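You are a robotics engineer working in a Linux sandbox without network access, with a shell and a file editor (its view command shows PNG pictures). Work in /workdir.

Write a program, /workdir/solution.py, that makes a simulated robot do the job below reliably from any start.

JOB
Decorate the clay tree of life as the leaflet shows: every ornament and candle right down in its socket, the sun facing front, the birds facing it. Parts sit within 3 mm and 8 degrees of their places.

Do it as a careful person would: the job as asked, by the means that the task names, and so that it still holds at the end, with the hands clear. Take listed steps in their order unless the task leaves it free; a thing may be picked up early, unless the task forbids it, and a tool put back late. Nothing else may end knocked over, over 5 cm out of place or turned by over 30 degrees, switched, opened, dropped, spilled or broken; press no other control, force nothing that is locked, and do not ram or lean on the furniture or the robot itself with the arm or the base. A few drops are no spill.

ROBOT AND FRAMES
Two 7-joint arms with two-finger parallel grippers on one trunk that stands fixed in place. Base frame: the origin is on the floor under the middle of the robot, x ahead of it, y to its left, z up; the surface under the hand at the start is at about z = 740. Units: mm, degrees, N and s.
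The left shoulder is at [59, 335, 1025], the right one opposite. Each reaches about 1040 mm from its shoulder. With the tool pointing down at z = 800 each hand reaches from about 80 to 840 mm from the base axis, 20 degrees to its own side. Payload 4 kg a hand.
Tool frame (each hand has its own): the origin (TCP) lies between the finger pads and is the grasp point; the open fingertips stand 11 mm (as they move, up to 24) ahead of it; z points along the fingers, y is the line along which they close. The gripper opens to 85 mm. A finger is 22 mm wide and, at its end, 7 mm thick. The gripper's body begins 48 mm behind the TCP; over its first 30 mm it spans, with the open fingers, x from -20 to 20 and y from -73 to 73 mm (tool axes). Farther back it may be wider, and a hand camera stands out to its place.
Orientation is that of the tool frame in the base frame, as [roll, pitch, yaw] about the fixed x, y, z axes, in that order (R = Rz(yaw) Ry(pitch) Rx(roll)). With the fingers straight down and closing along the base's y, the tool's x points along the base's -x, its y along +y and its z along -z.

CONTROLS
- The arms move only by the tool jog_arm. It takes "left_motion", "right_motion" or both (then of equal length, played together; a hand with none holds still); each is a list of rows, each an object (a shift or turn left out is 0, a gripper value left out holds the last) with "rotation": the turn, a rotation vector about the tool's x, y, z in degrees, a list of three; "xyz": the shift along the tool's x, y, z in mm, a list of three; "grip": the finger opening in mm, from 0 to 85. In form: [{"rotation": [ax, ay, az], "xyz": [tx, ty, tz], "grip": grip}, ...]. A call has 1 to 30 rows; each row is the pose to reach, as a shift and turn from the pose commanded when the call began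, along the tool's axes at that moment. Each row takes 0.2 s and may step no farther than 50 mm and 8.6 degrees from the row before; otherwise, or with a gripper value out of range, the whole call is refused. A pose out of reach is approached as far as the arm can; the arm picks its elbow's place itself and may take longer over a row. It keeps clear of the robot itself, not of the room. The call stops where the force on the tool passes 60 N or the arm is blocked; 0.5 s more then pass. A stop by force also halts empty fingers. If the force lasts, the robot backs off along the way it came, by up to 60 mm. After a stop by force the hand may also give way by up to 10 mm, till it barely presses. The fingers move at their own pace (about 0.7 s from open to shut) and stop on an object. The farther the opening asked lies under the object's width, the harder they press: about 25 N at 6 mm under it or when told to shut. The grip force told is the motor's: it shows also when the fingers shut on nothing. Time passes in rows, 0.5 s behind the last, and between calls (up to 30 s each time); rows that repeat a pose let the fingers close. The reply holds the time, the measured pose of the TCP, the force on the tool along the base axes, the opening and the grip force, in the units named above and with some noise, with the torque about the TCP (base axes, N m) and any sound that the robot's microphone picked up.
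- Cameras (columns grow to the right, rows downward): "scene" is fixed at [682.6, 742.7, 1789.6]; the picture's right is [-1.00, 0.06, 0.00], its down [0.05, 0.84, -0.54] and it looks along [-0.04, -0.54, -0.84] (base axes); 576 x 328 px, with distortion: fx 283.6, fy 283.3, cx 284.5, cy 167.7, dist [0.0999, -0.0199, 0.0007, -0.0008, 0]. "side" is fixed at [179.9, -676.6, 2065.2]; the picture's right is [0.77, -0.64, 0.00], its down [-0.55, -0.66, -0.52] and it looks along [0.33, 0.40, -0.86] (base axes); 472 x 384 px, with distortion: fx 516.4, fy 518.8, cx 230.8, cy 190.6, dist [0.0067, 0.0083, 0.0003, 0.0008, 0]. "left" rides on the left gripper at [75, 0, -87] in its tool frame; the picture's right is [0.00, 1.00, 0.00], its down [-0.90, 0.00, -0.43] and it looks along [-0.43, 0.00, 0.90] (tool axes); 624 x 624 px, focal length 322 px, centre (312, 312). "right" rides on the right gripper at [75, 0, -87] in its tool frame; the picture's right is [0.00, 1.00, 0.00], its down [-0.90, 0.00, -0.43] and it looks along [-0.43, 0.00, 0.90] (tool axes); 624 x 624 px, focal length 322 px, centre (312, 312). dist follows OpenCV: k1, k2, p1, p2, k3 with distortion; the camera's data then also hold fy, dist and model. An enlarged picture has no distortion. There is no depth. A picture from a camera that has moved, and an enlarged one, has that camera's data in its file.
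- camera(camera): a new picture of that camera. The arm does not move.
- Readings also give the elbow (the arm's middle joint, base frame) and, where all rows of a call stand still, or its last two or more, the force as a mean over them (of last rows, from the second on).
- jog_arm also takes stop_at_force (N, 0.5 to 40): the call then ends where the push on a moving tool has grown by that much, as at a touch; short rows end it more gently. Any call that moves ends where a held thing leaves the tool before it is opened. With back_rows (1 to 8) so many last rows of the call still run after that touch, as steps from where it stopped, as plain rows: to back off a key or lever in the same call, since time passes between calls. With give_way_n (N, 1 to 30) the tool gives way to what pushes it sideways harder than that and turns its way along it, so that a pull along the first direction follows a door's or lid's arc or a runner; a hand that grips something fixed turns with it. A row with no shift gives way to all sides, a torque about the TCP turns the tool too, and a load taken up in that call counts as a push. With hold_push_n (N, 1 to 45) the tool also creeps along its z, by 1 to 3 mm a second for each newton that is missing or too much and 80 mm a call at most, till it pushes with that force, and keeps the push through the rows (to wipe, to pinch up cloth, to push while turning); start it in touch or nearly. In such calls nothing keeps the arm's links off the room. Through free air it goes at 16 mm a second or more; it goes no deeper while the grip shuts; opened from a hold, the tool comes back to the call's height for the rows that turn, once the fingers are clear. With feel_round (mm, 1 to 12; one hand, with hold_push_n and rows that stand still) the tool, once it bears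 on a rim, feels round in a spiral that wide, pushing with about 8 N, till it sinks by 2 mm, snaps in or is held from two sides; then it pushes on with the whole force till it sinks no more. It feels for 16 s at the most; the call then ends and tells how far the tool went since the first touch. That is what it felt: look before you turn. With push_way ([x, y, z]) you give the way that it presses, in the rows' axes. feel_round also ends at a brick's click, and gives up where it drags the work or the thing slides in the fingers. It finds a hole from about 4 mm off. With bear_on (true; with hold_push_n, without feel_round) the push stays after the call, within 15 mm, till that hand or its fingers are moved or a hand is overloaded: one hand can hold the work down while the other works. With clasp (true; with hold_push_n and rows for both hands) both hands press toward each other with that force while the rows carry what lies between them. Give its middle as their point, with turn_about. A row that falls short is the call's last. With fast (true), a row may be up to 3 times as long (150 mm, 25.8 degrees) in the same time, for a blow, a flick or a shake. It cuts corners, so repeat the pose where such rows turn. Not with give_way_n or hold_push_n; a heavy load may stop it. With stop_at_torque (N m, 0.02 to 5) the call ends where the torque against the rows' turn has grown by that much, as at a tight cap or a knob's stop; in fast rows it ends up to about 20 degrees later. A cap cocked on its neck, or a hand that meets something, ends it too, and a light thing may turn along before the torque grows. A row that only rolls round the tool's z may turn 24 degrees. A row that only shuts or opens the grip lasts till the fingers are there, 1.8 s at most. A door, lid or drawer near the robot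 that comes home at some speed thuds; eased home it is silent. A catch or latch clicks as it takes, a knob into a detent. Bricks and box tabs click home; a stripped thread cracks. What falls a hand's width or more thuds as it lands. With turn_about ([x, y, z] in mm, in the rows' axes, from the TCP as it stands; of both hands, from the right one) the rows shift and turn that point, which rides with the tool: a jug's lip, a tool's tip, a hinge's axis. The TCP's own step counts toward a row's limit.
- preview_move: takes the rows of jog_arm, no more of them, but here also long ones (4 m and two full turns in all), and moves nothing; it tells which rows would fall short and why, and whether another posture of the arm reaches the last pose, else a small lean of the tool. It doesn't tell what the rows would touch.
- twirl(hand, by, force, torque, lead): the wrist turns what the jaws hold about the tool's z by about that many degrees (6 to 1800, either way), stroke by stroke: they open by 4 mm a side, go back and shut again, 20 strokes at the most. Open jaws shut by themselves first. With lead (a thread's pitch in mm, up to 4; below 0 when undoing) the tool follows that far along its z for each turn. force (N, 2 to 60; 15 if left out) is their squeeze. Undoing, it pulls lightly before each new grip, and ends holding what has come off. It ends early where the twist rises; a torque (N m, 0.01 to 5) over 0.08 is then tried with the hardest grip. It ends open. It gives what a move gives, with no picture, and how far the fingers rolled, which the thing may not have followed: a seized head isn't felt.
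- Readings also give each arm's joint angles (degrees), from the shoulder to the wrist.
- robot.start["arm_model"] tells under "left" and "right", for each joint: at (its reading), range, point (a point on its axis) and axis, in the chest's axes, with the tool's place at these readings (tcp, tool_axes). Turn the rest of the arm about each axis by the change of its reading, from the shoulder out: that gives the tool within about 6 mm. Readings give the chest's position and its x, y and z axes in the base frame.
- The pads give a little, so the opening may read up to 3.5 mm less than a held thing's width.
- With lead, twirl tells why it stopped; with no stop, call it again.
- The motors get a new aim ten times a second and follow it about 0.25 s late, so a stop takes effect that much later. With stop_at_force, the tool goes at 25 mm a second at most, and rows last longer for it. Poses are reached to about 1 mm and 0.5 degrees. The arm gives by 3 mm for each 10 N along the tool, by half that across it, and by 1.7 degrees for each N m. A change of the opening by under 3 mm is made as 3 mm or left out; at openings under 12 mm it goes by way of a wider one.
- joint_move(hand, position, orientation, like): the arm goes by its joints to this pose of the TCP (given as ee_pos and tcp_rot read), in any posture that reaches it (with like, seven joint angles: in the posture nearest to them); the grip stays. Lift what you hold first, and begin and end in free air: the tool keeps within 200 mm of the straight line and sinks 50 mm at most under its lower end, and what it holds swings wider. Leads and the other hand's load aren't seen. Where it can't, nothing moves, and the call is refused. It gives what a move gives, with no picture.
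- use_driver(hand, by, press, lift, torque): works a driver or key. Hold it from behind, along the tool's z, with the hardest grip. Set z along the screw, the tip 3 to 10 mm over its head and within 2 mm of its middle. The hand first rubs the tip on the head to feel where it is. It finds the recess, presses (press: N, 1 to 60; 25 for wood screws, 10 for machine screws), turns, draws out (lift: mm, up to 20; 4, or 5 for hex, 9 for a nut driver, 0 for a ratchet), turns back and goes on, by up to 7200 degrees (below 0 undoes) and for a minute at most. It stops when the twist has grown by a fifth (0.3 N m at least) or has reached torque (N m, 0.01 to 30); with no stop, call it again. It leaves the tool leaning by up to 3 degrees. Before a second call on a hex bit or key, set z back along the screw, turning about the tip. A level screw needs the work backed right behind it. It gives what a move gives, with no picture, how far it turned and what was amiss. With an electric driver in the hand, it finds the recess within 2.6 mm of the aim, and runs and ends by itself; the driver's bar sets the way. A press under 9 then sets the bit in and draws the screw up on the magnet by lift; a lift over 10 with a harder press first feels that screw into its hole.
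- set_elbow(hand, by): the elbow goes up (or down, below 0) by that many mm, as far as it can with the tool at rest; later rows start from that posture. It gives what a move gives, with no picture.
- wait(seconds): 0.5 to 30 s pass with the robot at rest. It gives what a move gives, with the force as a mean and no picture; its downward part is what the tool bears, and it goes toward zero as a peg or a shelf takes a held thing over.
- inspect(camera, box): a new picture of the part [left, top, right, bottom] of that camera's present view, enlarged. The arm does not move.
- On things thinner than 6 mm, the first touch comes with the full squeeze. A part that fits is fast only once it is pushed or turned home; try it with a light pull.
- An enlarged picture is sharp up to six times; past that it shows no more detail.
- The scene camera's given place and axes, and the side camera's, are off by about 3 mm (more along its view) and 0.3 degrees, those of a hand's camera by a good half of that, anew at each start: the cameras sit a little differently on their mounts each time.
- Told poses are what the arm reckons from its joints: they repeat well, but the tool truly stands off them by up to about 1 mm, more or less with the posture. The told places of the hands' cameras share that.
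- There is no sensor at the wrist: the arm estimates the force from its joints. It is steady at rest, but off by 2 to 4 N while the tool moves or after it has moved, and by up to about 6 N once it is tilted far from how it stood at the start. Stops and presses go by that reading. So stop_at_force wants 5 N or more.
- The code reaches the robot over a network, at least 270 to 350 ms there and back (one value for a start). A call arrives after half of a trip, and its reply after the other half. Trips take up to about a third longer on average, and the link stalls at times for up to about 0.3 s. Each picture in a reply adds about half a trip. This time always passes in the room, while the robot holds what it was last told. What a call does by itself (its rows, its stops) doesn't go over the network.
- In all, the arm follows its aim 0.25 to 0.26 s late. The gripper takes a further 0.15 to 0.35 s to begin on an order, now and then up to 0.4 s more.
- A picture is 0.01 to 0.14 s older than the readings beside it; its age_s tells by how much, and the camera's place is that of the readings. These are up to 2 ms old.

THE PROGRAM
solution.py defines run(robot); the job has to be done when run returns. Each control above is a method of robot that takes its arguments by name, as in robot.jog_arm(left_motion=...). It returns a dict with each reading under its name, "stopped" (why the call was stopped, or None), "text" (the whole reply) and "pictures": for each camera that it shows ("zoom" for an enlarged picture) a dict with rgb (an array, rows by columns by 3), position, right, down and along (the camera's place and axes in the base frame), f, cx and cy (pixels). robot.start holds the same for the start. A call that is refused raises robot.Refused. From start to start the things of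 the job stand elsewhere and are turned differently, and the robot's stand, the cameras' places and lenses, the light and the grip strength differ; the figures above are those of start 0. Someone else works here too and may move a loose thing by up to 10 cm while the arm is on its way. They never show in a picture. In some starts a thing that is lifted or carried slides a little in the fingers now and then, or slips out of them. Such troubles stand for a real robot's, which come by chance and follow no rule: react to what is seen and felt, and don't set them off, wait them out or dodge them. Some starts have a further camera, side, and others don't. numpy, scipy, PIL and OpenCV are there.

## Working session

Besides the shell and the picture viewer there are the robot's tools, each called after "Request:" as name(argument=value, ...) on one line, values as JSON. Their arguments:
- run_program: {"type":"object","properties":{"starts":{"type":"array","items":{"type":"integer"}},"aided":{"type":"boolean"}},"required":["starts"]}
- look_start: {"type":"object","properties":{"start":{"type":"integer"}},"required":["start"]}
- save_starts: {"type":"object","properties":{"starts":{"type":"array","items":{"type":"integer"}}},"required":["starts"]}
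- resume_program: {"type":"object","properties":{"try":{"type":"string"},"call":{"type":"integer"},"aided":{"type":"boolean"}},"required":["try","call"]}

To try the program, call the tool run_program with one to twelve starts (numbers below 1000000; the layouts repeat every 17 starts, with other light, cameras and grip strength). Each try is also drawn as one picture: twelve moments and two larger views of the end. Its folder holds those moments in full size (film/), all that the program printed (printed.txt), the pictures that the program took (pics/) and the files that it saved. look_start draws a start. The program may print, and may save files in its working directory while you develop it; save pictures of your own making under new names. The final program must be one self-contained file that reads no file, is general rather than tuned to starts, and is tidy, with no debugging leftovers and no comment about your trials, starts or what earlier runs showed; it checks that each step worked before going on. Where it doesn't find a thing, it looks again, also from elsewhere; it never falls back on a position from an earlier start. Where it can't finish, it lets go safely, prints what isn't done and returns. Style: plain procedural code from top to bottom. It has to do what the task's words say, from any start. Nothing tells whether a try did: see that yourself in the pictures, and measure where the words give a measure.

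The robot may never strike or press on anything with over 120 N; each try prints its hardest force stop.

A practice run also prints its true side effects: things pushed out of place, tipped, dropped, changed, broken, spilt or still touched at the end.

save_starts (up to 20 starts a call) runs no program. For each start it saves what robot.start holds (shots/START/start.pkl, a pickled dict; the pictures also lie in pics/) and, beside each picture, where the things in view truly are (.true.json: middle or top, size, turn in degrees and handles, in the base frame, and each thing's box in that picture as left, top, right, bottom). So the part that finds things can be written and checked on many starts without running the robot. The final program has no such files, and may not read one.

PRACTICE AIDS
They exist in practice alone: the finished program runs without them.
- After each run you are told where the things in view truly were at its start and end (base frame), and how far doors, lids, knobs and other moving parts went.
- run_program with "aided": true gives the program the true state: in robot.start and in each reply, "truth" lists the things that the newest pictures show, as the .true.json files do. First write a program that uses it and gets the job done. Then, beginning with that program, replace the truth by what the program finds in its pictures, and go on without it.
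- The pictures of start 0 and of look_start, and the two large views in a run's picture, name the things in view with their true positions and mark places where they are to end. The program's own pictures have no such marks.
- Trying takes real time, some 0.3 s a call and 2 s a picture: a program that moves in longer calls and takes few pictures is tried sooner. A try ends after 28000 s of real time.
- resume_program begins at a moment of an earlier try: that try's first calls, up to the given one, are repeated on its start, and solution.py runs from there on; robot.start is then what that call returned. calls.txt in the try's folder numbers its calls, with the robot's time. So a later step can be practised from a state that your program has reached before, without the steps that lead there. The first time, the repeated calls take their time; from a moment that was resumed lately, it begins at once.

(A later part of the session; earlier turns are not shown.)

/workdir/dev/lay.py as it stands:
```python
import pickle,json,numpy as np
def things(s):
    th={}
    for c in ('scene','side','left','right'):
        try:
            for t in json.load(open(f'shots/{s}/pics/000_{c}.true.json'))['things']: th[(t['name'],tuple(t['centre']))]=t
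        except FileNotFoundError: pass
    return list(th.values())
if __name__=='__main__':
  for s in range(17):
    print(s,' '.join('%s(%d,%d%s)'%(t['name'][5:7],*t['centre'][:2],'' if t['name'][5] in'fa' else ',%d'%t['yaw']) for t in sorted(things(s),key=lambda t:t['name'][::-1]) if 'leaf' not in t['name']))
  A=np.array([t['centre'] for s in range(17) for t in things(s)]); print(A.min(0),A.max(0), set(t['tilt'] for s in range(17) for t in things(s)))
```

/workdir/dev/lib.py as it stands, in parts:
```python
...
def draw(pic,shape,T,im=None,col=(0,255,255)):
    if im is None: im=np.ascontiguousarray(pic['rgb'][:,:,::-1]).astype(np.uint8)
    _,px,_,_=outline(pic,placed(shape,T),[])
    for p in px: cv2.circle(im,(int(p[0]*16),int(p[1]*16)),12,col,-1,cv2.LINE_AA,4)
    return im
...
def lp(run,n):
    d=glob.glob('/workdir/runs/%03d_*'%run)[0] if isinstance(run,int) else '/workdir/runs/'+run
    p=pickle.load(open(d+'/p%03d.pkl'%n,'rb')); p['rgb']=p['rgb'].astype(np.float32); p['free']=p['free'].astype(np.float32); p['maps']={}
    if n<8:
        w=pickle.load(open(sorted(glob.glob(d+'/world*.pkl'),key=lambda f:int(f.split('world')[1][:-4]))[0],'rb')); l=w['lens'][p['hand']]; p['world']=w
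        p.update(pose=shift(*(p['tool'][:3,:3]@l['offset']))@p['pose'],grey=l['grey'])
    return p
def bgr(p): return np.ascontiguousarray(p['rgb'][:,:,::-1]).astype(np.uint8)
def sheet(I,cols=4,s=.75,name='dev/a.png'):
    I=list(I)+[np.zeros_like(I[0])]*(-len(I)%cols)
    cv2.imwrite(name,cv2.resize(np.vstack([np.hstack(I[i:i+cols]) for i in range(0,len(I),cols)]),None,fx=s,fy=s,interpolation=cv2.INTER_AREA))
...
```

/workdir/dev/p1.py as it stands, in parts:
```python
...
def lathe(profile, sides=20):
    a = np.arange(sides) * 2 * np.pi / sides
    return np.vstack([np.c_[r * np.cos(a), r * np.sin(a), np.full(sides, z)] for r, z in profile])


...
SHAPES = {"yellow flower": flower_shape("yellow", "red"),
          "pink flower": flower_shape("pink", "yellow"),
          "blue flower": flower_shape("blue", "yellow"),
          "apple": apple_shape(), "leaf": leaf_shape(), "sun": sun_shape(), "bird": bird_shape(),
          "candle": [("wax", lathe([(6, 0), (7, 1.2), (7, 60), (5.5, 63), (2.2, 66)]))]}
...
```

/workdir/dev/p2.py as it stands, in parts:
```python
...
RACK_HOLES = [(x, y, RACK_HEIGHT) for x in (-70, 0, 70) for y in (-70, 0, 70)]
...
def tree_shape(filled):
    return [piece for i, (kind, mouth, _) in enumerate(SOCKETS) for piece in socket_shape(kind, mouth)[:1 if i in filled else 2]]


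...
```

```bash
cd /workdir; sed -n '226,276p;398,600p' runs/013_start5/log.txt | grep -v "fit \|jog [0-9]* \[.*gf 0.[0-9] *$" | cut -c1-200
```

```text
> fill  7
 > take  way(right blue flower w36 c8.2 pick[764.5 -7.2 787.4 -280.6 45.0 -0.1] to socket7)
  travel  right [755.2 -55.8 836.8 -280.6 45.0 -0.1] 50.50 -> True
  look_at_part  right blue flower T(766.3 2.0 740.0 y39.3 l0.1) sunk0 sc0.73 -> blue flower T(766.2 3.1 740.0 y39.6 l0.1) sunk0 sc0.87
    #193 t401 jog 1 [764.5 -5.7 786.8] F [0.2 -0.7 -0.7] w 36.4 gf 30.8 
 take -> True
 > set_in_hole  socket7 [621.6 82.3 895.3 -289.7 45.1 -0.1]
  travel  right [621.6 82.3 956.3 -289.7 45.1 -0.1] -> False
 set_in_hole -> None
fill -> False
> survey 
 travel  right [410.0 -470.0 1070.0 -33.1 10.0 0.0] -> False
   #196 t408 jog 22 [751.9 -19.2 1068.9] F [-1.5 -0.1 -2.1] w 36.4 gf 31.4  right hand out of reach, approached as far as the arm can: row 3 (row 3: joint 4 at its end (1 is at the shoulder); short by
 travel  left [640.0 400.0 1050.0 18.4 10.0 0.0] -> True
 travel  left [640.0 130.0 1050.0 -7.5 10.0 0.0] -> True
 travel  left [420.0 140.0 1070.0 -16.4 10.0 0.0] -> True
 travel  left [410.0 470.0 1070.0 33.0 10.0 0.0] -> True
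 travel  right [640.0 -400.0 1050.0 -18.4 10.0 0.0] -> True
 travel  right [640.0 -130.0 1050.0 7.5 10.0 0.0] -> True
 travel  right [420.0 -140.0 1070.0 16.5 10.0 0.0] -> True
 travel  right [410.0 -470.0 1070.0 -33.1 10.0 0.0] -> True
survey -> None
  tree T(635.0 125.2 740.7 y-89.7 l0.0) racks (T(678.3 438.6 740.0 y9.0 l0.0), T(562.3 -186.4 739.9 y65.0 l0.0)) leaflet T(872.0 -237.0 740.0 y-1.0 l0.0) filled {0, 1, 2, 3, 4, 5, 9, 11} [('left', '[0
    blue flower T(482.4 166.0 740.1 y-1.5 l0.2) sunk0 sc0.82
    candle T(623.7 -215.5 743.3 y2.8 l0.2) sunk1 sc0.80
    pink flower T(483.5 396.6 740.1 y10.5 l0.2) sunk0 sc0.79
    sun T(751.8 450.2 745.9 y99.0 l0.3) sunk1 sc0.73
    candle T(740.2 516.9 743.4 y-3.8 l0.0) sunk1 sc0.73
    bird T(560.7 -185.6 745.9 y-115.0 l0.1) sunk1 sc0.72
    bird T(671.5 506.2 746.0 y-82.1 l0.1) sunk1 sc0.71
    leaf T(682.9 439.1 745.9 y99.0 l0.3) sunk1 sc0.70
> fill  7
 > set_in_hole  socket7 [616.2 89.6 896.5 10.6 45.1 -0.1]
  travel  right [616.2 89.6 957.5 10.6 45.1 -0.1] -> True
  look_in_hand pic49 blue flower held T(27.5 0.8 39.2 y-129.5 l134.8) -> True
  look_at_holder  pic49 T(635.0 125.2 740.7 y-89.7 l0.0) socket7 (2, 2, 1, 0.15 ..6) -> T(635.7 125.6 740.2 y-90.1 l0.2)
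  look_in_hand pic50 blue flower held T(27.8 0.8 38.9 y-129.5 l134.9) -> True
  look_at_holder  pic50 T(635.7 125.6 740.2 y-90.1 l0.2) socket7 (0.60, 0.60, 0.20, 0.05 ..6) -> T(635.7 125.5 740.5 y-90.1 l0.2)
     #231 t475 jog 14 [617.5 90.3 905.9] F [-0.9 -0.8 -3.4] w 36.4 gf 31.0 
     #232 t478 jog 7 [617.3 89.8 896.2] F [-0.1 0.8 -1.1] w 36.4 gf 30.7 
  lower_into_hole  right blue flower -> True
 set_in_hole -> T(635.7 125.5 740.5 y-90.1 l0.2)
 check_seat (pic51) T(635.7 125.5 740.5 y-90.1 l0.2) 7 -> (blue flower T(625.6 91.0 849.2 y-90.9 l0.2) sunk1 sc0.86, True)
fill -> True
> fill  12
 > take  way(left sun w12 c2.7 pick[750.6 455.5 802.4 278.9 21.9 0.3] to socket12)
  travel  left [745.4 480.9 867.4 278.9 21.9 0.3] 26.00 -> True
  look_at_part  left sun T(751.8 450.2 745.9 y99.0 l0.3) sunk1 sc0.73 -> sun T(752.6 452.8 745.9 y99.2 l0.1) sunk1 sc0.76
    #334 t677 jog 1 [751.2 458.5 802.5] F [2.0 -1.6 2.6] w 12.0 gf 24.6 
 take -> True
 > set_in_hole  socket12 [679.9 131.4 966.3 270.6 22.1 -0.2]
  travel  left [679.9 131.4 1027.3 270.6 22.1 -0.2] -> True
  look_in_hand pic73 sun held T(11.9 0.1 59.9 y0.8 l159.7) -> True
  look_at_holder  pic73 T(635.0 125.2 740.7 y-89.7 l0.0) socket12 (2, 2, 1, 0.15 ..6) -> T(635.6 126.3 739.1 y-90.0 l0.0)
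  look_in_hand pic74 sun held T(13.3 0.1 57.7 y1.1 l157.9) -> True
  look_at_holder  pic74 T(635.6 126.3 739.1 y-90.0 l0.0) socket12 (0.60, 0.60, 0.20, 0.05 ..6) -> T(635.6 126.0 739.1 y-90.0 l0.0)
     #342 t694 jog 14 [679.8 133.3 976.5] F [2.4 -3.3 3.0] w 12.0 gf 24.0 
     #343 t696 jog 6 [679.7 133.3 968.0] F [2.1 -4.2 2.7] w 12.0 gf 24.5 
  lower_into_hole  left sun -> True
 set_in_hole -> T(635.6 126.0 739.1 y-90.0 l0.0)
 check_seat (pic75) T(635.6 126.0 739.1 y-90.0 l0.0) 12 -> (sun T(680.3 126.1 907.9 y-89.0 l0.4) sunk1 sc0.84, True)
fill -> True
> fill  14
 > take  way(right bird w20 c27.0 pick[558.4 -190.5 793.3 -295.0 22.1 -0.1] to rackT(596.1 -279.4 745.9 y-115.0 l0.0))
  travel  left [410.0 470.0 1070.0 33.0 10.0 0.0] -> True
  travel  right [547.2 -214.4 858.1 -295.0 22.1 -0.1] 34.50 -> True
  look_at_part  right bird T(560.7 -185.6 745.9 y-115.0 l0.1) sunk1 sc0.72 -> bird T(561.7 -185.5 745.9 y-115.0 l0.8) sunk1 sc0.79
    #356 t741 jog 1 [559.0 -191.3 793.7] F [-0.4 1.1 -0.6] w 20.4 gf 31.8 
 take -> True
 > set_in_hole  rackT(596.1 -279.4 745.9 y-115.0 l0.0) [593.8 -284.7 793.8 -295.2 22.2 0.3]
  travel  right [593.8 -284.7 854.8 -295.2 22.2 0.3] -> True
  look_in_hand pic77 bird held T(14.3 0.9 46.0 y-0.2 l157.3) -> True
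  look_at_holder  pic77 T(562.3 -186.4 739.9 y65.0 l0.0) rackT(596.1 -279.4 745.9 y-115.0 l0.0) (2, 2, 0.20, 0.15 ..6) -> None
 set_in_hole -> None
fill -> False
> survey 
 travel  right [410.0 -470.0 1070.0 -33.1 10.0 0.0] -> True
 travel  left [640.0 400.0 1050.0 18.4 10.0 0.0] -> True
 travel  left [640.0 130.0 1050.0 -7.5 10.0 0.0] -> True
 travel  left [420.0 140.0 1070.0 -16.4 10.0 0.0] -> True
 travel  left [410.0 470.0 1070.0 33.0 10.0 0.0] -> True
 travel  right [640.0 -400.0 1050.0 -18.4 10.0 0.0] -> True
 travel  right [640.0 -130.0 1050.0 7.5 10.0 0.0] -> True
 travel  right [420.0 -140.0 1070.0 16.5 10.0 0.0] -> True
 travel  right [410.0 -470.0 1070.0 -33.1 10.0 0.0] -> True
 check_seat (pic78, pic79, pic80, pic81 ..8) T(634.8 125.2 739.4 y-89.9 l0.0) 8 -> (pink flower T(624.6 225.0 840.9 y-90.1 l2.1) sunk1 sc0.90, False)
survey -> None
  tree T(634.8 125.2 739.4 y-89.9 l0.0) racks (T(678.8 438.9 740.0 y9.0 l0.0), T(562.2 -186.4 740.0 y65.0 l0.0)) leaflet T(870.0 -232.0 740.0 y-2.5 l0.0) filled {0, 1, 2, 3, 4, 5, 6, 7, 9, 10, 11, 12,
    pink flower T(624.6 225.0 840.9 y-90.1 l2.1) sunk1 sc0.90
    candle T(623.3 -215.4 743.3 y16.7 l0.3) sunk1 sc0.79
> fill  8
 > set_in_hole  rackT(591.8 -123.0 746.0 y155.0 l0.0) [587.9 -120.9 794.0 -24.7 22.6 -1.5]
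  travel  right [587.9 -120.9 855.0 -24.7 22.6 -1.5] -> True
  look_in_hand pic86 bird held T(14.5 0.9 45.7 y-0.2 l157.5) -> True
  look_at_holder  pic86 T(562.2 -186.4 740.0 y65.0 l0.0) rackT(591.8 -123.0 746.0 y155.0 l0.0) (2, 2, 0.20, 0.15 ..6) -> T(559.1 -188.5 739.9 y65.0 l0.0)
  look_in_hand pic87 bird held T(14.6 1.0 45.8 y-0.2 l157.2) -> True
  look_at_holder  pic87 T(559.1 -188.5 739.9 y65.0 l0.0) rackT(591.8 -123.0 746.0 y155.0 l0.0) (0.60, 0.60, 0.20, 0.05 ..6) -> None
 set_in_hole -> None
fill -> False
> survey 
 travel  right [410.0 -470.0 1070.0 -33.1 10.0 0.0] -> True
 travel  left [640.0 400.0 1050.0 18.4 10.0 0.0] -> True
 travel  left [640.0 130.0 1050.0 -7.5 10.0 0.0] -> True
 travel  left [420.0 140.0 1070.0 -16.4 10.0 0.0] -> True
 travel  left [410.0 470.0 1070.0 33.0 10.0 0.0] -> True
 travel  right [640.0 -400.0 1050.0 -18.4 10.0 0.0] -> True
 travel  right [640.0 -130.0 1050.0 7.5 10.0 0.0] -> True
 travel  right [420.0 -140.0 1070.0 16.5 10.0 0.0] -> True
 travel  right [410.0 -470.0 1070.0 -33.1 10.0 0.0] -> True
survey -> None
  tree T(635.0 125.2 739.6 y-89.9 l0.0) racks (T(678.8 438.8 740.0 y9.0 l0.0), T(562.2 -186.8 739.9 y65.0 l0.0)) leaflet T(869.0 -235.0 740.0 y-3.0 l0.0) filled {0, 1, 2, 3, 4, 5, 6, 7, 8, 9, 10, 11, 
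    candle T(623.3 -215.8 743.3 y2.7 l0.3) sunk1 sc0.81
> fill  14
 > set_in_hole  rackT(591.8 -123.3 745.9 y155.0 l0.0) [588.0 -121.2 793.9 -24.5 22.7 -1.7]
  travel  right [588.0 -121.2 854.9 -24.5 22.7 -1.7] -> True
  look_in_hand pic96 bird held T(14.5 3.7 45.1 y1.0 l156.4) -> True
  look_at_holder  pic96 T(562.2 -186.8 739.9 y65.0 l0.0) rackT(591.8 -123.3 745.9 y155.0 l0.0) (2, 2, 0.20, 0.15 ..6) -> T(559.0 -188.6 739.9 y65.0 l0.0)
  look_in_hand pic97 bird held T(14.6 3.8 45.3 y0.9 l156.1) -> True
  look_at_holder  pic97 T(559.0 -188.6 739.9 y65.0 l0.0) rackT(591.8 -123.3 745.9 y155.0 l0.0) (0.60, 0.60, 0.20, 0.05 ..6) -> None
 set_in_hole -> None
fill -> False
> survey 
 travel  right [410.0 -470.0 1070.0 -33.1 10.0 0.0] -> True
 travel  left [640.0 400.0 1050.0 18.4 10.0 0.0] -> True
 travel  left [640.0 130.0 1050.0 -7.5 10.0 0.0] -> True
 travel  left [420.0 140.0 1070.0 -16.4 10.0 0.0] -> True
 travel  left [410.0 470.0 1070.0 33.0 10.0 0.0] -> True
 travel  right [640.0 -400.0 1050.0 -18.4 10.0 0.0] -> True
 travel  right [640.0 -130.0 1050.0 7.5 10.0 0.0] -> True
 travel  right [420.0 -140.0 1070.0 16.5 10.0 0.0] -> True
 travel  right [410.0 -470.0 1070.0 -33.1 10.0 0.0] -> True
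survey -> None
  tree T(634.9 125.3 739.6 y-89.9 l0.0) racks (T(679.0 438.8 740.0 y9.0 l0.0), T(562.2 -186.5 739.9 y65.0 l0.0)) leaflet T(869.0 -232.0 740.0 y-3.0 l0.0) filled {0, 1, 2, 3, 4, 5, 6, 7, 8, 9, 10, 11, 
    candle T(623.5 -216.0 743.2 y-8.9 l0.4) sunk1 sc0.80
> fill  14
 > set_in_hole  rackT(591.8 -123.1 745.9 y155.0 l0.0) [588.5 -119.9 793.4 -21.4 22.9 -7.0]
  travel  right [588.5 -119.9 854.4 -21.4 22.9 -7.0] -> True
  look_in_hand pic106 bird held T(14.2 4.5 44.8 y0.5 l157.4) -> True
  look_at_holder  pic106 T(562.2 -186.5 739.9 y65.0 l0.0) rackT(591.8 -123.1 745.9 y155.0 l0.0) (2, 2, 0.20, 0.15 ..6) -> T(559.1 -188.6 739.9 y65.0 l0.0)
  look_in_hand pic107 bird held T(17.7 4.6 40.7 y0.1 l153.2) -> True
  look_at_holder  pic107 T(559.1 -188.6 739.9 y65.0 l0.0) rackT(591.8 -123.1 745.9 y155.0 l0.0) (0.60, 0.60, 0.20, 0.05 ..6) -> None
 set_in_hole -> None
fill -> False
> survey 
 travel  right [410.0 -470.0 1070.0 -33.1 10.0 0.0] -> True
 travel  left [640.0 400.0 1050.0 18.4 10.0 0.0] -> True
 travel  left [640.0 130.0 1050.0 -7.5 10.0 0.0] -> True
 travel  left [420.0 140.0 1070.0 -16.4 10.0 0.0] -> True
 travel  left [410.0 470.0 1070.0 33.0 10.0 0.0] -> True
 travel  right [640.0 -400.0 1050.0 -18.4 10.0 0.0] -> True
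 travel  right [640.0 -130.0 1050.0 7.5 10.0 0.0] -> True
 travel  right [420.0 -140.0 1070.0 16.5 10.0 0.0] -> True
 travel  right [410.0 -470.0 1070.0 -33.1 10.0 0.0] -> True
survey -> None
  tree T(634.9 125.1 739.5 y-89.9 l0.0) racks (T(678.7 438.8 740.0 y9.0 l0.0), T(562.3 -186.6 739.9 y65.0 l0.0)) leaflet T(869.0 -235.0 740.0 y-2.0 l0.0) filled {0, 1, 2, 3, 4, 5, 6, 7, 8, 9, 10, 11, 
    candle T(623.5 -215.9 743.3 y4.7 l0.3) sunk1 sc0.81
> fill  14
 > set_in_hole  rackT(528.4 -93.6 745.9 y155.0 l0.0) [527.4 -91.6 790.5 -21.2 25.4 -8.6]
  travel  right [527.4 -91.6 851.5 -21.2 25.4 -8.6] -> True
  look_in_hand pic116 bird held T(17.7 4.6 40.4 y0.3 l153.7) -> True
  look_at_holder  pic116 T(562.3 -186.6 739.9 y65.0 l0.0) rackT(528.4 -93.6 745.9 y155.0 l0.0) (2, 2, 0.20, 0.15 ..6) -> T(559.2 -188.8 739.9 y65.0 l0.0)
  look_in_hand pic117 bird held T(17.8 4.6 40.5 y0.1 l153.3) -> True
  look_at_holder  pic117 T(559.2 -188.8 739.9 y65.0 l0.0) rackT(528.4 -93.6 745.9 y155.0 l0.0) (0.60, 0.60, 0.20, 0.05 ..6) -> None
 set_in_hole -> None
fill -> False
> survey 
 travel  right [410.0 -470.0 1070.0 -33.1 10.0 0.0] -> True
 travel  left [640.0 400.0 1050.0 18.4 10.0 0.0] -> True
 travel  left [640.0 130.0 1050.0 -7.5 10.0 0.0] -> True
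 travel  left [420.0 140.0 1070.0 -16.4 10.0 0.0] -> True
 travel  left [410.0 470.0 1070.0 33.0 10.0 0.0] -> True
 travel  right [640.0 -400.0 1050.0 -18.4 10.0 0.0] -> True
 travel  right [640.0 -130.0 1050.0 7.5 10.0 0.0] -> True
 travel  right [420.0 -140.0 1070.0 16.5 10.0 0.0] -> True
 travel  right [410.0 -470.0 1070.0 -33.1 10.0 0.0] -> True
 check_seat (pic118, pic119, pic120, pic121 ..8) T(634.8 125.1 739.5 y-89.9 l0.0) 8 -> (pink flower T(624.7 224.8 840.8 y-90.3 l1.8) sunk1 sc0.91, False)
survey -> None
  tree T(634.8 125.1 739.5 y-89.9 l0.0) racks (T(678.7 438.8 740.0 y9.0 l0.0), T(562.4 -186.6 739.9 y65.0 l0.0)) leaflet T(870.0 -237.0 740.0 y-1.0 l0.0) filled {0, 1, 2, 3, 4, 5, 6, 7, 9, 10, 11, 12,
    pink flower T(624.7 224.8 840.8 y-90.3 l1.8) sunk1 sc0.91
    candle T(623.9 -216.0 743.2 y-17.5 l0.3) sunk1 sc0.80
> fill  8
 > set_in_hole  rackT(528.5 -93.6 745.9 y155.0 l0.0) [527.7 -91.7 790.4 -21.1 25.4 -8.6]
  travel  right [527.7 -91.7 851.4 -21.1 25.4 -8.6] -> True
  look_in_hand pic126 bird held T(16.8 4.2 39.5 y-1.0 l152.8) -> True
  look_at_holder  pic126 T(562.4 -186.6 739.9 y65.0 l0.0) rackT(528.5 -93.6 745.9 y155.0 l0.0) (2, 2, 0.20, 0.15 ..6) -> None
```

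```bash
cd /workdir; cat > dev/v2.py <<'E'
from lib import *
run=sys.argv[1]; I=[]
for n in map(int,sys.argv[2:]):
    p=lp(run,n); w=p['world']; im=bgr(p)
    if w['load']: draw(p,SHAPES[w['load']['kind']],p['tool']@w['load']['held'],im)
    for r in w['racks']:
        for h in RACK_HOLES: draw(p,[("hole", lathe([(3.4, 0)]) + h)],r,im,(0,255,0))
    if w['tree'] is not None: draw(p,tree_shape(w['filled']),w['tree'],im,(255,255,0))
    cv2.putText(im,str(n),(5,25),0,.8,(0,0,255),2); I.append(im)
sheet(I,3,.75 if len(I)>2 else 1)
E
python3 dev/v2.py 013_start5 77 86 87 96 97 107; sed -n '600,720p' runs/013_start5/log.txt | grep -v "fit \|jog [0-9]* \[.*gf 0.[0-9] *$\|travel.*True" | cut -c1-220
```

```text
  look_at_holder  pic126 T(562.4 -186.6 739.9 y65.0 l0.0) rackT(528.5 -93.6 745.9 y155.0 l0.0) (2, 2, 0.20, 0.15 ..6) -> None
 set_in_hole -> None
fill -> False
> survey 
survey -> None
  tree T(634.9 125.2 739.5 y-89.9 l0.0) racks (T(679.1 438.8 740.0 y9.0 l0.0), T(562.2 -186.6 739.9 y65.0 l0.0)) leaflet T(869.0 -235.0 740.0 y-2.5 l0.0) filled {0, 1, 2, 3, 4, 5, 6, 7, 8, 9, 10, 11, 12, 13, 15} [('left'
    candle T(623.6 -215.8 743.2 y-2.4 l0.4) sunk1 sc0.79
> fill  14
 > set_in_hole  rackT(528.3 -93.6 745.9 y155.0 l0.0) [526.6 -91.5 789.0 -22.4 26.1 -7.9]
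  look_in_hand pic135 bird held T(22.7 4.7 27.6 y-0.5 l150.5) -> True
  look_at_holder  pic135 T(562.2 -186.6 739.9 y65.0 l0.0) rackT(528.3 -93.6 745.9 y155.0 l0.0) (2, 2, 0.20, 0.15 ..6) -> T(559.2 -188.6 739.9 y65.0 l0.0)
 set_in_hole -> None
fill -> False
> survey 
 check_seat (pic136, pic137, pic138, pic139 ..8) T(635.0 125.1 739.5 y-89.9 l0.0) 8 -> (pink flower T(624.9 224.9 840.7 y-90.3 l2.1) sunk1 sc0.89, False)
survey -> None
  tree T(635.0 125.1 739.5 y-89.9 l0.0) racks (T(678.9 438.9 740.0 y9.0 l0.0), T(562.3 -186.5 740.0 y65.0 l0.0)) leaflet T(874.0 -237.0 740.0 y-2.0 l0.0) filled {0, 1, 2, 3, 4, 5, 6, 7, 9, 10, 11, 12, 13, 15} [('left', '
    pink flower T(624.9 224.9 840.7 y-90.3 l2.1) sunk1 sc0.89
    candle T(623.4 -215.3 743.3 y-16.1 l0.3) sunk1 sc0.81
> fill  8
fill -> False
> survey 
survey -> None
  tree T(634.8 125.1 739.5 y-89.9 l0.0) racks (T(678.9 438.9 740.0 y9.0 l0.0), T(562.4 -186.5 739.9 y65.0 l0.0)) leaflet T(872.0 -237.0 740.0 y-1.5 l0.0) filled {0, 1, 2, 3, 4, 5, 6, 7, 8, 9, 10, 11, 12, 13, 15} [('left'
    candle T(623.9 -216.1 743.3 y-8.2 l0.2) sunk1 sc0.81
> fill  16
fill -> False
> survey 
survey -> None
  tree T(634.8 125.2 739.4 y-89.9 l0.0) racks (T(678.9 438.8 740.0 y9.0 l0.0), T(562.4 -186.6 739.9 y65.0 l0.0)) leaflet T(870.0 -235.0 740.0 y-2.0 l0.0) filled {0, 1, 2, 3, 4, 5, 6, 7, 8, 9, 10, 11, 12, 13, 15} [('left'
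    candle T(623.6 -215.7 743.3 y4.9 l0.4) sunk1 sc0.81
> fill  16
fill -> False
> survey 
survey -> None
  tree T(635.0 125.2 739.6 y-89.9 l0.0) racks (T(678.9 438.8 740.0 y9.0 l0.0), T(562.4 -186.6 739.9 y65.0 l0.0)) leaflet T(872.0 -235.0 740.0 y-2.0 l0.0) filled {0, 1, 2, 3, 4, 5, 6, 7, 8, 9, 10, 11, 12, 13, 15} [('left'
    candle T(623.7 -215.5 743.3 y2.5 l0.1) sunk1 sc0.79
> fill  16
fill -> False
> survey 
 check_seat (pic168, pic169, pic170, pic171 ..8) T(635.0 125.2 739.5 y-89.9 l0.0) 8 -> (pink flower T(624.8 225.0 841.0 y-90.3 l1.9) sunk1 sc0.89, False)
survey -> None
  tree T(635.0 125.2 739.5 y-89.9 l0.0) racks (T(679.1 438.8 740.0 y9.0 l0.0), T(562.5 -186.7 739.9 y65.0 l0.0)) leaflet T(872.0 -237.0 740.0 y-2.0 l0.0) filled {0, 1, 2, 3, 4, 5, 6, 7, 9, 10, 11, 12, 13, 15} [('left', '
    pink flower T(624.8 225.0 841.0 y-90.3 l1.9) sunk1 sc0.89
    candle T(623.4 -215.2 743.4 y8.9 l0.3) sunk1 sc0.81
> fill  8
fill -> False
```

View /workdir/dev/a.png

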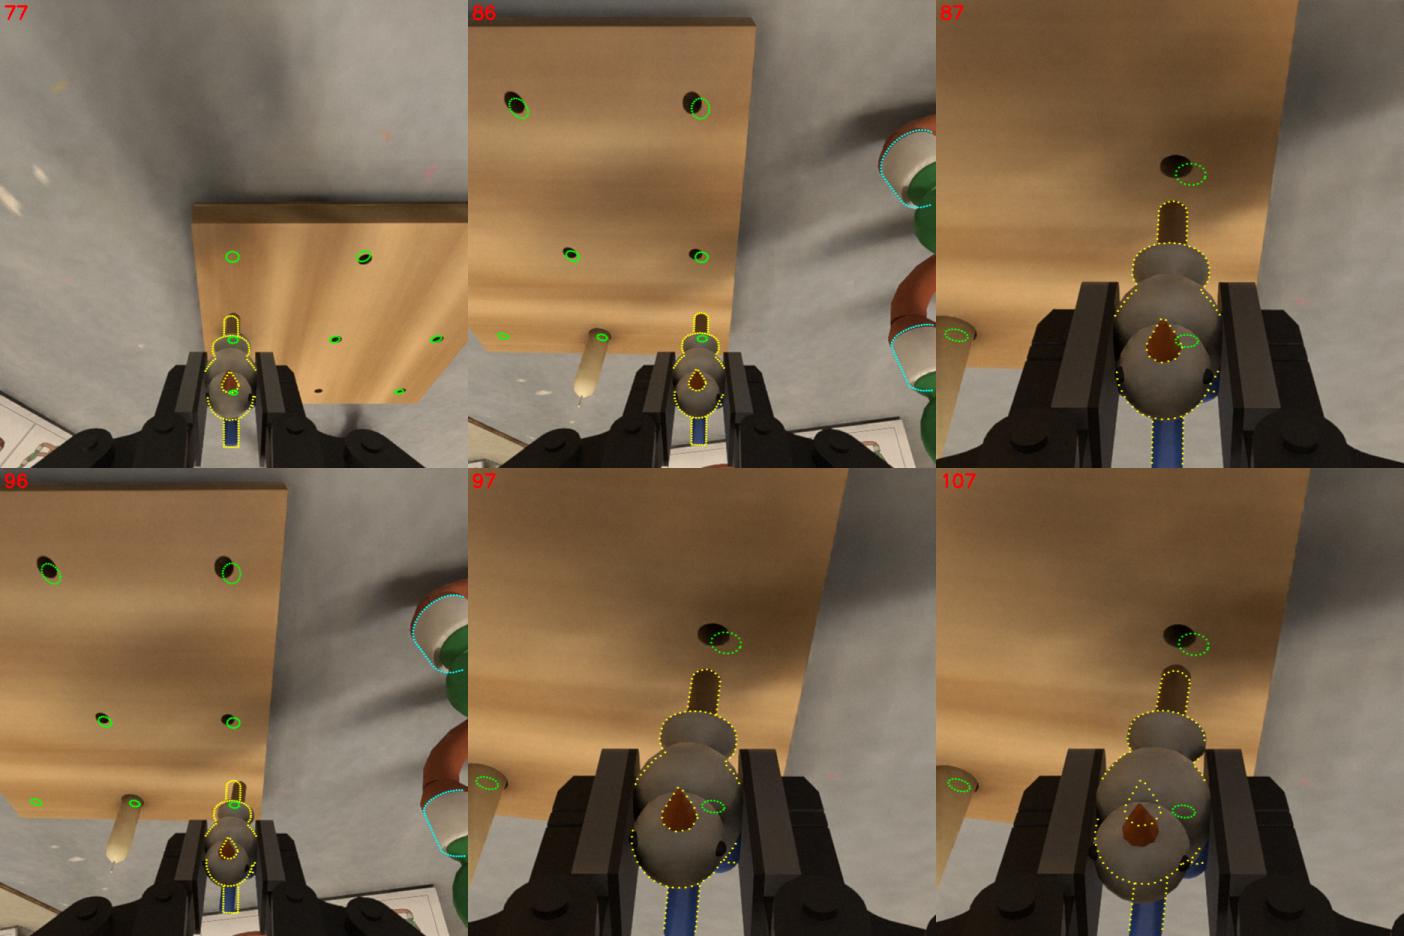

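```bash
cd /workdir; grep -n "sound\|thud\|crack" runs/013_start*/log.txt | cut -c1-300 | head; sed -n '617,672p' runs/013_start5/log.txt | cut -c1-200; grep -n -i "thud\|sound" runs/013_start5/calls.txt | head; sed -n '1,3p' runs/013_start5/calls.txt | cut -c1-300; python3 - <<'E'
import pickle,glob
for n in range(76,175):
    p=pickle.load(open(f'/workdir/runs/013_start5/p{n:03d}.pkl','rb'))
    if p['hand']!='right': continue
    b=[t for t in p['truth'] if 'bird' in str(t.get('name',t))]
    import numpy as np
    T=p['tool']; out=[]
    for t in b:
        m=np.array(t.get('middle',[0,0,0])); l=(m-T[:3,3])@T[:3,:3]
        if np.linalg.norm(l)<80: out.append(np.round(l,1))
    print(n,p['opening'],out, end=' | ')
E
```

```text
> fill  14
 > set_in_hole  rackT(528.3 -93.6 745.9 y155.0 l0.0) [526.6 -91.5 789.0 -22.4 26.1 -7.9]
  travel  right [526.6 -91.5 850.0 -22.4 26.1 -7.9] -> True
     fit attempt d [-1.7 1.7 1.8] rot [1.9 2.8 -0.6] sup 0.74
     fit attempt d [-5.8 4.2 6.5] rot [0.1 -1.4 -0.6] sup 0.77
     fit attempt d [-2.4 2.1 7.7] rot [-0.7 -0.8 9.8] sup 0.62
     fit attempt d [5.5 -2.2 3.8] rot [-4.7 -7.3 11.3] sup 0.28
     fit attempt d [-10.9 6.4 5.3] rot [4.5 8.0 -2.1] sup 0.76
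     fit attempt d [7.2 -3.0 -1.0] rot [-0.7 -3.2 4.9] sup 0.31
     fit attempt d [-2.8 2.0 5.2] rot [0.7 2.2 4.1] sup 0.27
     fit attempt d [-2.5 2.8 7.3] rot [-3.6 -9.1 0.6] sup 0.88
     fit attempt d [-1.2 2.0 9.9] rot [-3.1 -8.2 0.7] sup 0.79
     fit attempt d [2.6 0.4 1.3] rot [0.4 -6.7 4.2] sup 0.18
     fit attempt d [-17.4 9.2 3.0] rot [10.0 19.1 -3.8] sup 0.73
     fit attempt d [-7.0 3.4 1.8] rot [6.3 10.7 -0.2] sup 0.43
     fit attempt d [10.3 -5.5 -2.8] rot [-0.8 -0.2 -0.4] sup 0.28
     fit attempt d [3.9 -0.6 4.8] rot [-9.2 -20.7 2.1] sup 0.89
     fit attempt d [6.4 -2.1 6.2] rot [-8.1 -19.0 2.4] sup 0.80
     fit attempt d [-11.1 6.2 8.9] rot [1.8 0.8 4.0] sup 0.50
  look_in_hand pic135 bird held T(22.7 4.7 27.6 y-0.5 l150.5) -> True
     fit look_at_holder d [-3.0 -1.9 -0.0] rot [-0.0 0.0 0.0] sup 0.74
  look_at_holder  pic135 T(562.2 -186.6 739.9 y65.0 l0.0) rackT(528.3 -93.6 745.9 y155.0 l0.0) (2, 2, 0.20, 0.15 ..6) -> T(559.2 -188.6 739.9 y65.0 l0.0)
 set_in_hole -> None
fill -> False
> survey 
 travel  right [410.0 -470.0 1070.0 -33.1 10.0 0.0] -> True
   #556 t1055 jog 1 [410.4 470.0 1070.8] F [2.9 -2.2 3.3] w 85.2 gf 0.2 
 travel  left [640.0 400.0 1050.0 18.4 10.0 0.0] -> True
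 travel  left [640.0 130.0 1050.0 -7.5 10.0 0.0] -> True
 travel  left [420.0 140.0 1070.0 -16.4 10.0 0.0] -> True
 travel  left [410.0 470.0 1070.0 33.0 10.0 0.0] -> True
 travel  right [640.0 -400.0 1050.0 -18.4 10.0 0.0] -> True
 travel  right [640.0 -130.0 1050.0 7.5 10.0 0.0] -> True
 travel  right [420.0 -140.0 1070.0 16.5 10.0 0.0] -> True
 travel  right [410.0 -470.0 1070.0 -33.1 10.0 0.0] -> True
 check_seat (pic136, pic137, pic138, pic139 ..8) T(635.0 125.1 739.5 y-89.9 l0.0) 8 -> (pink flower T(624.9 224.9 840.7 y-90.3 l2.1) sunk1 sc0.89, False)
survey -> None
  tree T(635.0 125.1 739.5 y-89.9 l0.0) racks (T(678.9 438.9 740.0 y9.0 l0.0), T(562.3 -186.5 740.0 y65.0 l0.0)) leaflet T(874.0 -237.0 740.0 y-2.0 l0.0) filled {0, 1, 2, 3, 4, 5, 6, 7, 9, 10, 11, 12,
    pink flower T(624.9 224.9 840.7 y-90.3 l2.1) sunk1 sc0.89
    candle T(623.4 -215.3 743.3 y-16.1 l0.3) sunk1 sc0.81
> fill  8
fill -> False
> survey 
   #581 t1090 jog 1 [408.8 470.4 1069.5] F [2.1 -1.8 3.0] w 85.2 gf 0.2 
 travel  left [640.0 400.0 1050.0 18.4 10.0 0.0] -> True
 travel  left [640.0 130.0 1050.0 -7.5 10.0 0.0] -> True
 travel  left [420.0 140.0 1070.0 -16.4 10.0 0.0] -> True
 travel  left [410.0 470.0 1070.0 33.0 10.0 0.0] -> True
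 travel  right [640.0 -400.0 1050.0 -18.4 10.0 0.0] -> True
 travel  right [640.0 -130.0 1050.0 7.5 10.0 0.0] -> True
 travel  right [420.0 -140.0 1070.0 16.5 10.0 0.0] -> True
 travel  right [410.0 -470.0 1070.0 -33.1 10.0 0.0] -> True
survey -> None
  tree T(634.8 125.1 739.5 y-89.9 l0.0) racks (T(678.9 438.9 740.0 y9.0 l0.0), T(562.4 -186.5 739.9 y65.0 l0.0)) leaflet T(872.0 -237.0 740.0 y-1.5 l0.0) filled {0, 1, 2, 3, 4, 5, 6, 7, 8, 9, 10, 11, 
    candle T(623.9 -216.1 743.3 y-8.2 l0.2) sunk1 sc0.81
> fill  16
1 0.2 s preview_move
2 3.4 s jog_arm
3 3.8 s preview_move
76 34.8 [] | 77 20.4 [] | 82 20.4 [] | 83 20.4 [] | 84 20.4 [] | 85 20.4 [] | 86 20.4 [] | 87 20.4 [] | 92 20.4 [] | 93 20.4 [] | 94 20.4 [] | 95 20.4 [] | 96 20.4 [] | 97 20.4 [] | 102 20.4 [] | 103 20.4 [] | 104 20.4 [] | 105 20.4 [] | 106 19.9 [] | 107 19.9 [] | 112 19.9 [] | 113 19.9 [] | 114 19.9 [] | 115 19.9 [] | 116 19.9 [] | 117 19.9 [] | 122 19.9 [] | 123 19.9 [] | 124 19.9 [] | 125 19.9 [] | 126 19.9 [] | 131 19.9 [] | 132 19.9 [] | 133 19.9 [] | 134 19.9 [] | 135 19.9 [] | 140 19.9 [] | 141 19.9 [] | 142 19.9 [] | 143 19.9 [] | 148 19.9 [] | 149 19.9 [] | 150 19.9 [] | 151 19.9 [] | 156 19.9 [] | 157 19.9 [] | 158 19.9 [] | 159 19.9 [] | 164 19.9 [] | 165 19.9 [] | 166 19.9 [] | 167 19.9 [] | 172 19.9 [] | 173 19.9 [] | 174 19.9 [] | 
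```

```bash
cd /workdir; python3 - <<'E'
import pickle,glob,numpy as np
p=pickle.load(open(f'/workdir/runs/013_start5/p087.pkl','rb'))
print(p['truth'][:2] if p['truth'] else p['truth'])
E
sed -n '720,990p' runs/013_start5/log.txt | grep -v "fit \|travel.*True\|  tree T\|candle T(62" | cut -c1-200 | head -90; python3 dev/v2.py 013_start5 117 126 135 143 159 175
```

```text
[{'name': 'clay tree', 'centre': [635.0, 125.0, 832.0], 'size': [351.0, 160.0, 185.0], 'yaw': -90.0, 'tilt': 0, 'foot_top_z': [740.0, 925.0]}, {'name': 'clay apple', 'centre': [570.0, 157.0, 818.0], 'size': [29.0, 29.0, 48.0], 'yaw': -172.0, 'tilt': 0, 'foot_top_z': [794.0, 842.0]}]
fill -> False
> survey 
   #681 t1233 jog 1 [410.0 469.9 1069.1] F [2.7 -1.3 1.5] w 85.2 gf 0.1 
 check_seat (pic176, pic177, pic178, pic179 ..8) T(634.9 125.3 739.4 y-89.9 l0.0) 8 -> (pink flower T(624.7 225.1 840.7 y-90.3 l1.6) sunk1 sc0.91, False)
survey -> None
    pink flower T(624.7 225.1 840.7 y-90.3 l1.6) sunk1 sc0.91
> fill  16
fill -> False
> survey 
   #706 t1270 jog 1 [408.3 470.1 1069.3] F [1.2 -1.4 2.3] w 85.2 gf 0.0 
 check_seat (pic184, pic185, pic186, pic187 ..8) T(634.8 125.2 739.7 y-89.9 l0.0) 8 -> (pink flower T(624.8 225.0 841.1 y-90.4 l2.1) sunk1 sc0.89, False)
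survey -> None
    pink flower T(624.8 225.0 841.1 y-90.4 l2.1) sunk1 sc0.89
> fill  16
fill -> False
> survey 
   #731 t1306 jog 1 [410.1 469.5 1069.2] F [3.0 -2.4 3.9] w 85.2 gf 0.1 
 check_seat (pic192, pic193, pic194, pic195 ..8) T(634.8 125.2 739.5 y-89.9 l0.0) 8 -> (pink flower T(624.6 225.0 840.9 y-90.2 l1.9) sunk1 sc0.89, False)
survey -> None
    pink flower T(624.6 225.0 840.9 y-90.2 l1.9) sunk1 sc0.89
> fill  8
fill -> False
> survey 
   #756 t1342 jog 1 [410.2 469.7 1068.7] F [2.8 -1.2 3.1] w 85.2 gf 0.1 
 check_seat (pic200, pic201, pic202, pic203 ..8) T(634.8 125.0 739.6 y-89.9 l0.0) 8 -> (pink flower T(624.7 224.8 840.8 y-90.3 l1.8) sunk1 sc0.92, False)
survey -> None
    pink flower T(624.7 224.8 840.8 y-90.3 l1.8) sunk1 sc0.92
> fill  8
fill -> False
> survey 
   #781 t1377 jog 1 [411.1 470.1 1070.8] F [1.1 -2.5 2.7] w 85.2 gf 0.1 
 check_seat (pic208, pic209, pic210, pic211 ..8) T(634.9 125.2 739.6 y-89.9 l0.0) 8 -> (pink flower T(624.8 225.0 840.8 y-90.3 l1.9) sunk1 sc0.88, False)
survey -> None
    pink flower T(624.8 225.0 840.8 y-90.3 l1.9) sunk1 sc0.88
> fill  14
fill -> False
> survey 
   #806 t1412 jog 1 [410.2 469.8 1070.6] F [4.3 -2.1 3.2] w 85.2 gf 0.1 
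survey -> None
> fill  14
fill -> False
> survey 
   #831 t1447 jog 1 [410.5 469.3 1070.4] F [1.9 -2.1 2.3] w 85.2 gf 0.0 
survey -> None
> fill  16
fill -> False
> survey 
   #856 t1483 jog 1 [410.0 469.6 1069.0] F [1.0 -1.7 3.0] w 85.2 gf 0.1 
 check_seat (pic232, pic233, pic234, pic235 ..8) T(634.8 125.2 739.5 y-89.9 l0.0) 8 -> (pink flower T(624.7 225.0 840.7 y-90.2 l2.0) sunk1 sc0.89, False)
survey -> None
    pink flower T(624.7 225.0 840.7 y-90.2 l2.0) sunk1 sc0.89
> fill  16
fill -> False
> survey 
   #881 t1519 jog 1 [411.1 469.5 1070.2] F [2.2 -1.2 4.0] w 85.2 gf 0.1 
    #905 t1550 jog 15 [411.8 -402.9 1070.1] F [1.8 0.8 -2.7] w 10.0 gf 0.1 stopped in row 12 (right hand): the held thing left the tool; the commanded pose is now the measured one
 travel  right [410.0 -470.0 1070.0 -33.1 10.0 0.0] -> False
 check_seat (pic240, pic241, pic242, pic243 ..8) T(634.9 125.1 739.6 y-89.9 l0.0) 8 -> (pink flower T(624.7 224.9 841.0 y-90.3 l1.9) sunk1 sc0.89, False)
   #908 t1558 jog 1 [410.7 469.5 1069.9] F [1.1 -1.9 1.9] w 85.2 gf 0.0 
   #925 t1590 jog 1 [409.9 -469.7 1069.9] F [1.9 1.0 -3.3] w 85.2 gf 0.2 
 check_seat (pic240, pic241, pic242, pic243 ..18) T(635.5 125.1 739.4 y-89.9 l0.0) 7 -> (blue flower T(625.4 91.3 850.6 y-90.8 l1.7) sunk1 sc0.87, False)
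survey -> None
    blue flower T(625.4 91.3 850.6 y-90.8 l1.7) sunk1 sc0.87
> fill  7
 > take  way(right blue flower w36 c0.3 pick[619.9 89.7 900.8 29.9 22.7 -1.7] to socket7)
  look_at_part  right blue flower T(625.4 91.3 850.6 y-90.8 l1.7) sunk1 sc0.87 -> blue flower T(625.0 90.8 850.3 y-91.0 l0.8) sunk1 sc0.90
    #946 t1639 jog 13 [619.6 89.8 900.3] F [-0.4 1.2 -2.4] w 49.9 gf 0.1 
    #947 t1641 jog 1 [619.6 89.7 900.6] F [-0.3 1.1 -2.4] w 36.8 gf 31.2 
 take -> True
 > set_in_hole  socket7 [621.4 88.6 898.8 30.2 21.9 0.3]
  look_in_hand pic259 blue flower held T(13.9 -1.0 50.2 y-62.4 l158.6) -> True
  look_at_holder  pic259 T(635.5 125.1 739.4 y-89.9 l0.0) socket7 (2, 2, 1, 0.15 ..6) -> T(635.9 125.9 740.0 y-90.1 l0.1)
  look_in_hand pic260 blue flower held T(14.3 -1.1 49.7 y-62.5 l158.0) -> True
  look_at_holder  pic260 T(635.9 125.9 740.0 y-90.1 l0.1) socket7 (0.60, 0.60, 0.20, 0.05 ..6) -> T(635.8 125.9 740.0 y-90.2 l0.1)
     #955 t1655 jog 14 [620.8 88.9 910.9] F [-0.8 0.1 -0.5] w 36.8 gf 30.9 
     #956 t1657 jog 7 [620.4 88.6 901.2] F [-0.3 -0.1 -1.2] w 36.8 gf 31.2 
  lower_into_hole  right blue flower -> True
    #957 t1658 jog 1 [620.4 88.6 901.0] F [-0.5 0.0 -1.1] w 50.9 gf 0.1 
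 set_in_hole -> T(635.8 125.9 740.0 y-90.2 l0.1)
 check_seat (pic261) T(635.8 125.9 740.0 y-90.2 l0.1) 7 -> (blue flower T(625.7 91.7 849.5 y-89.7 l0.8) sunk1 sc0.91, True)
fill -> True
> survey 
   #962 t1667 jog 1 [409.5 471.5 1068.8] F [2.5 -0.6 2.7] w 85.2 gf 0.0 
   #975 t1684 jog 1 [407.4 -470.6 1067.6] F [1.7 0.1 -2.0] w 85.2 gf 0.0 
   #988 t1703 jog 1 [409.9 469.6 1069.2] F [1.6 -1.2 1.3] w 85.2 gf 0.0 
   #1005 t1733 jog 1 [409.7 -469.8 1070.6] F [0.6 0.6 -2.1] w 85.2 gf 0.1 
 check_seat (pic262, pic263, pic264, pic265 ..18) T(635.6 125.2 739.5 y-89.9 l0.0) 11 -> (leaf T(626.6 -40.8 824.7 y-83.8 l1.9) sunk1 sc0.79, False)
survey -> None
    leaf T(626.6 -40.8 824.7 y-83.8 l1.9) sunk1 sc0.79
> fill  11
```

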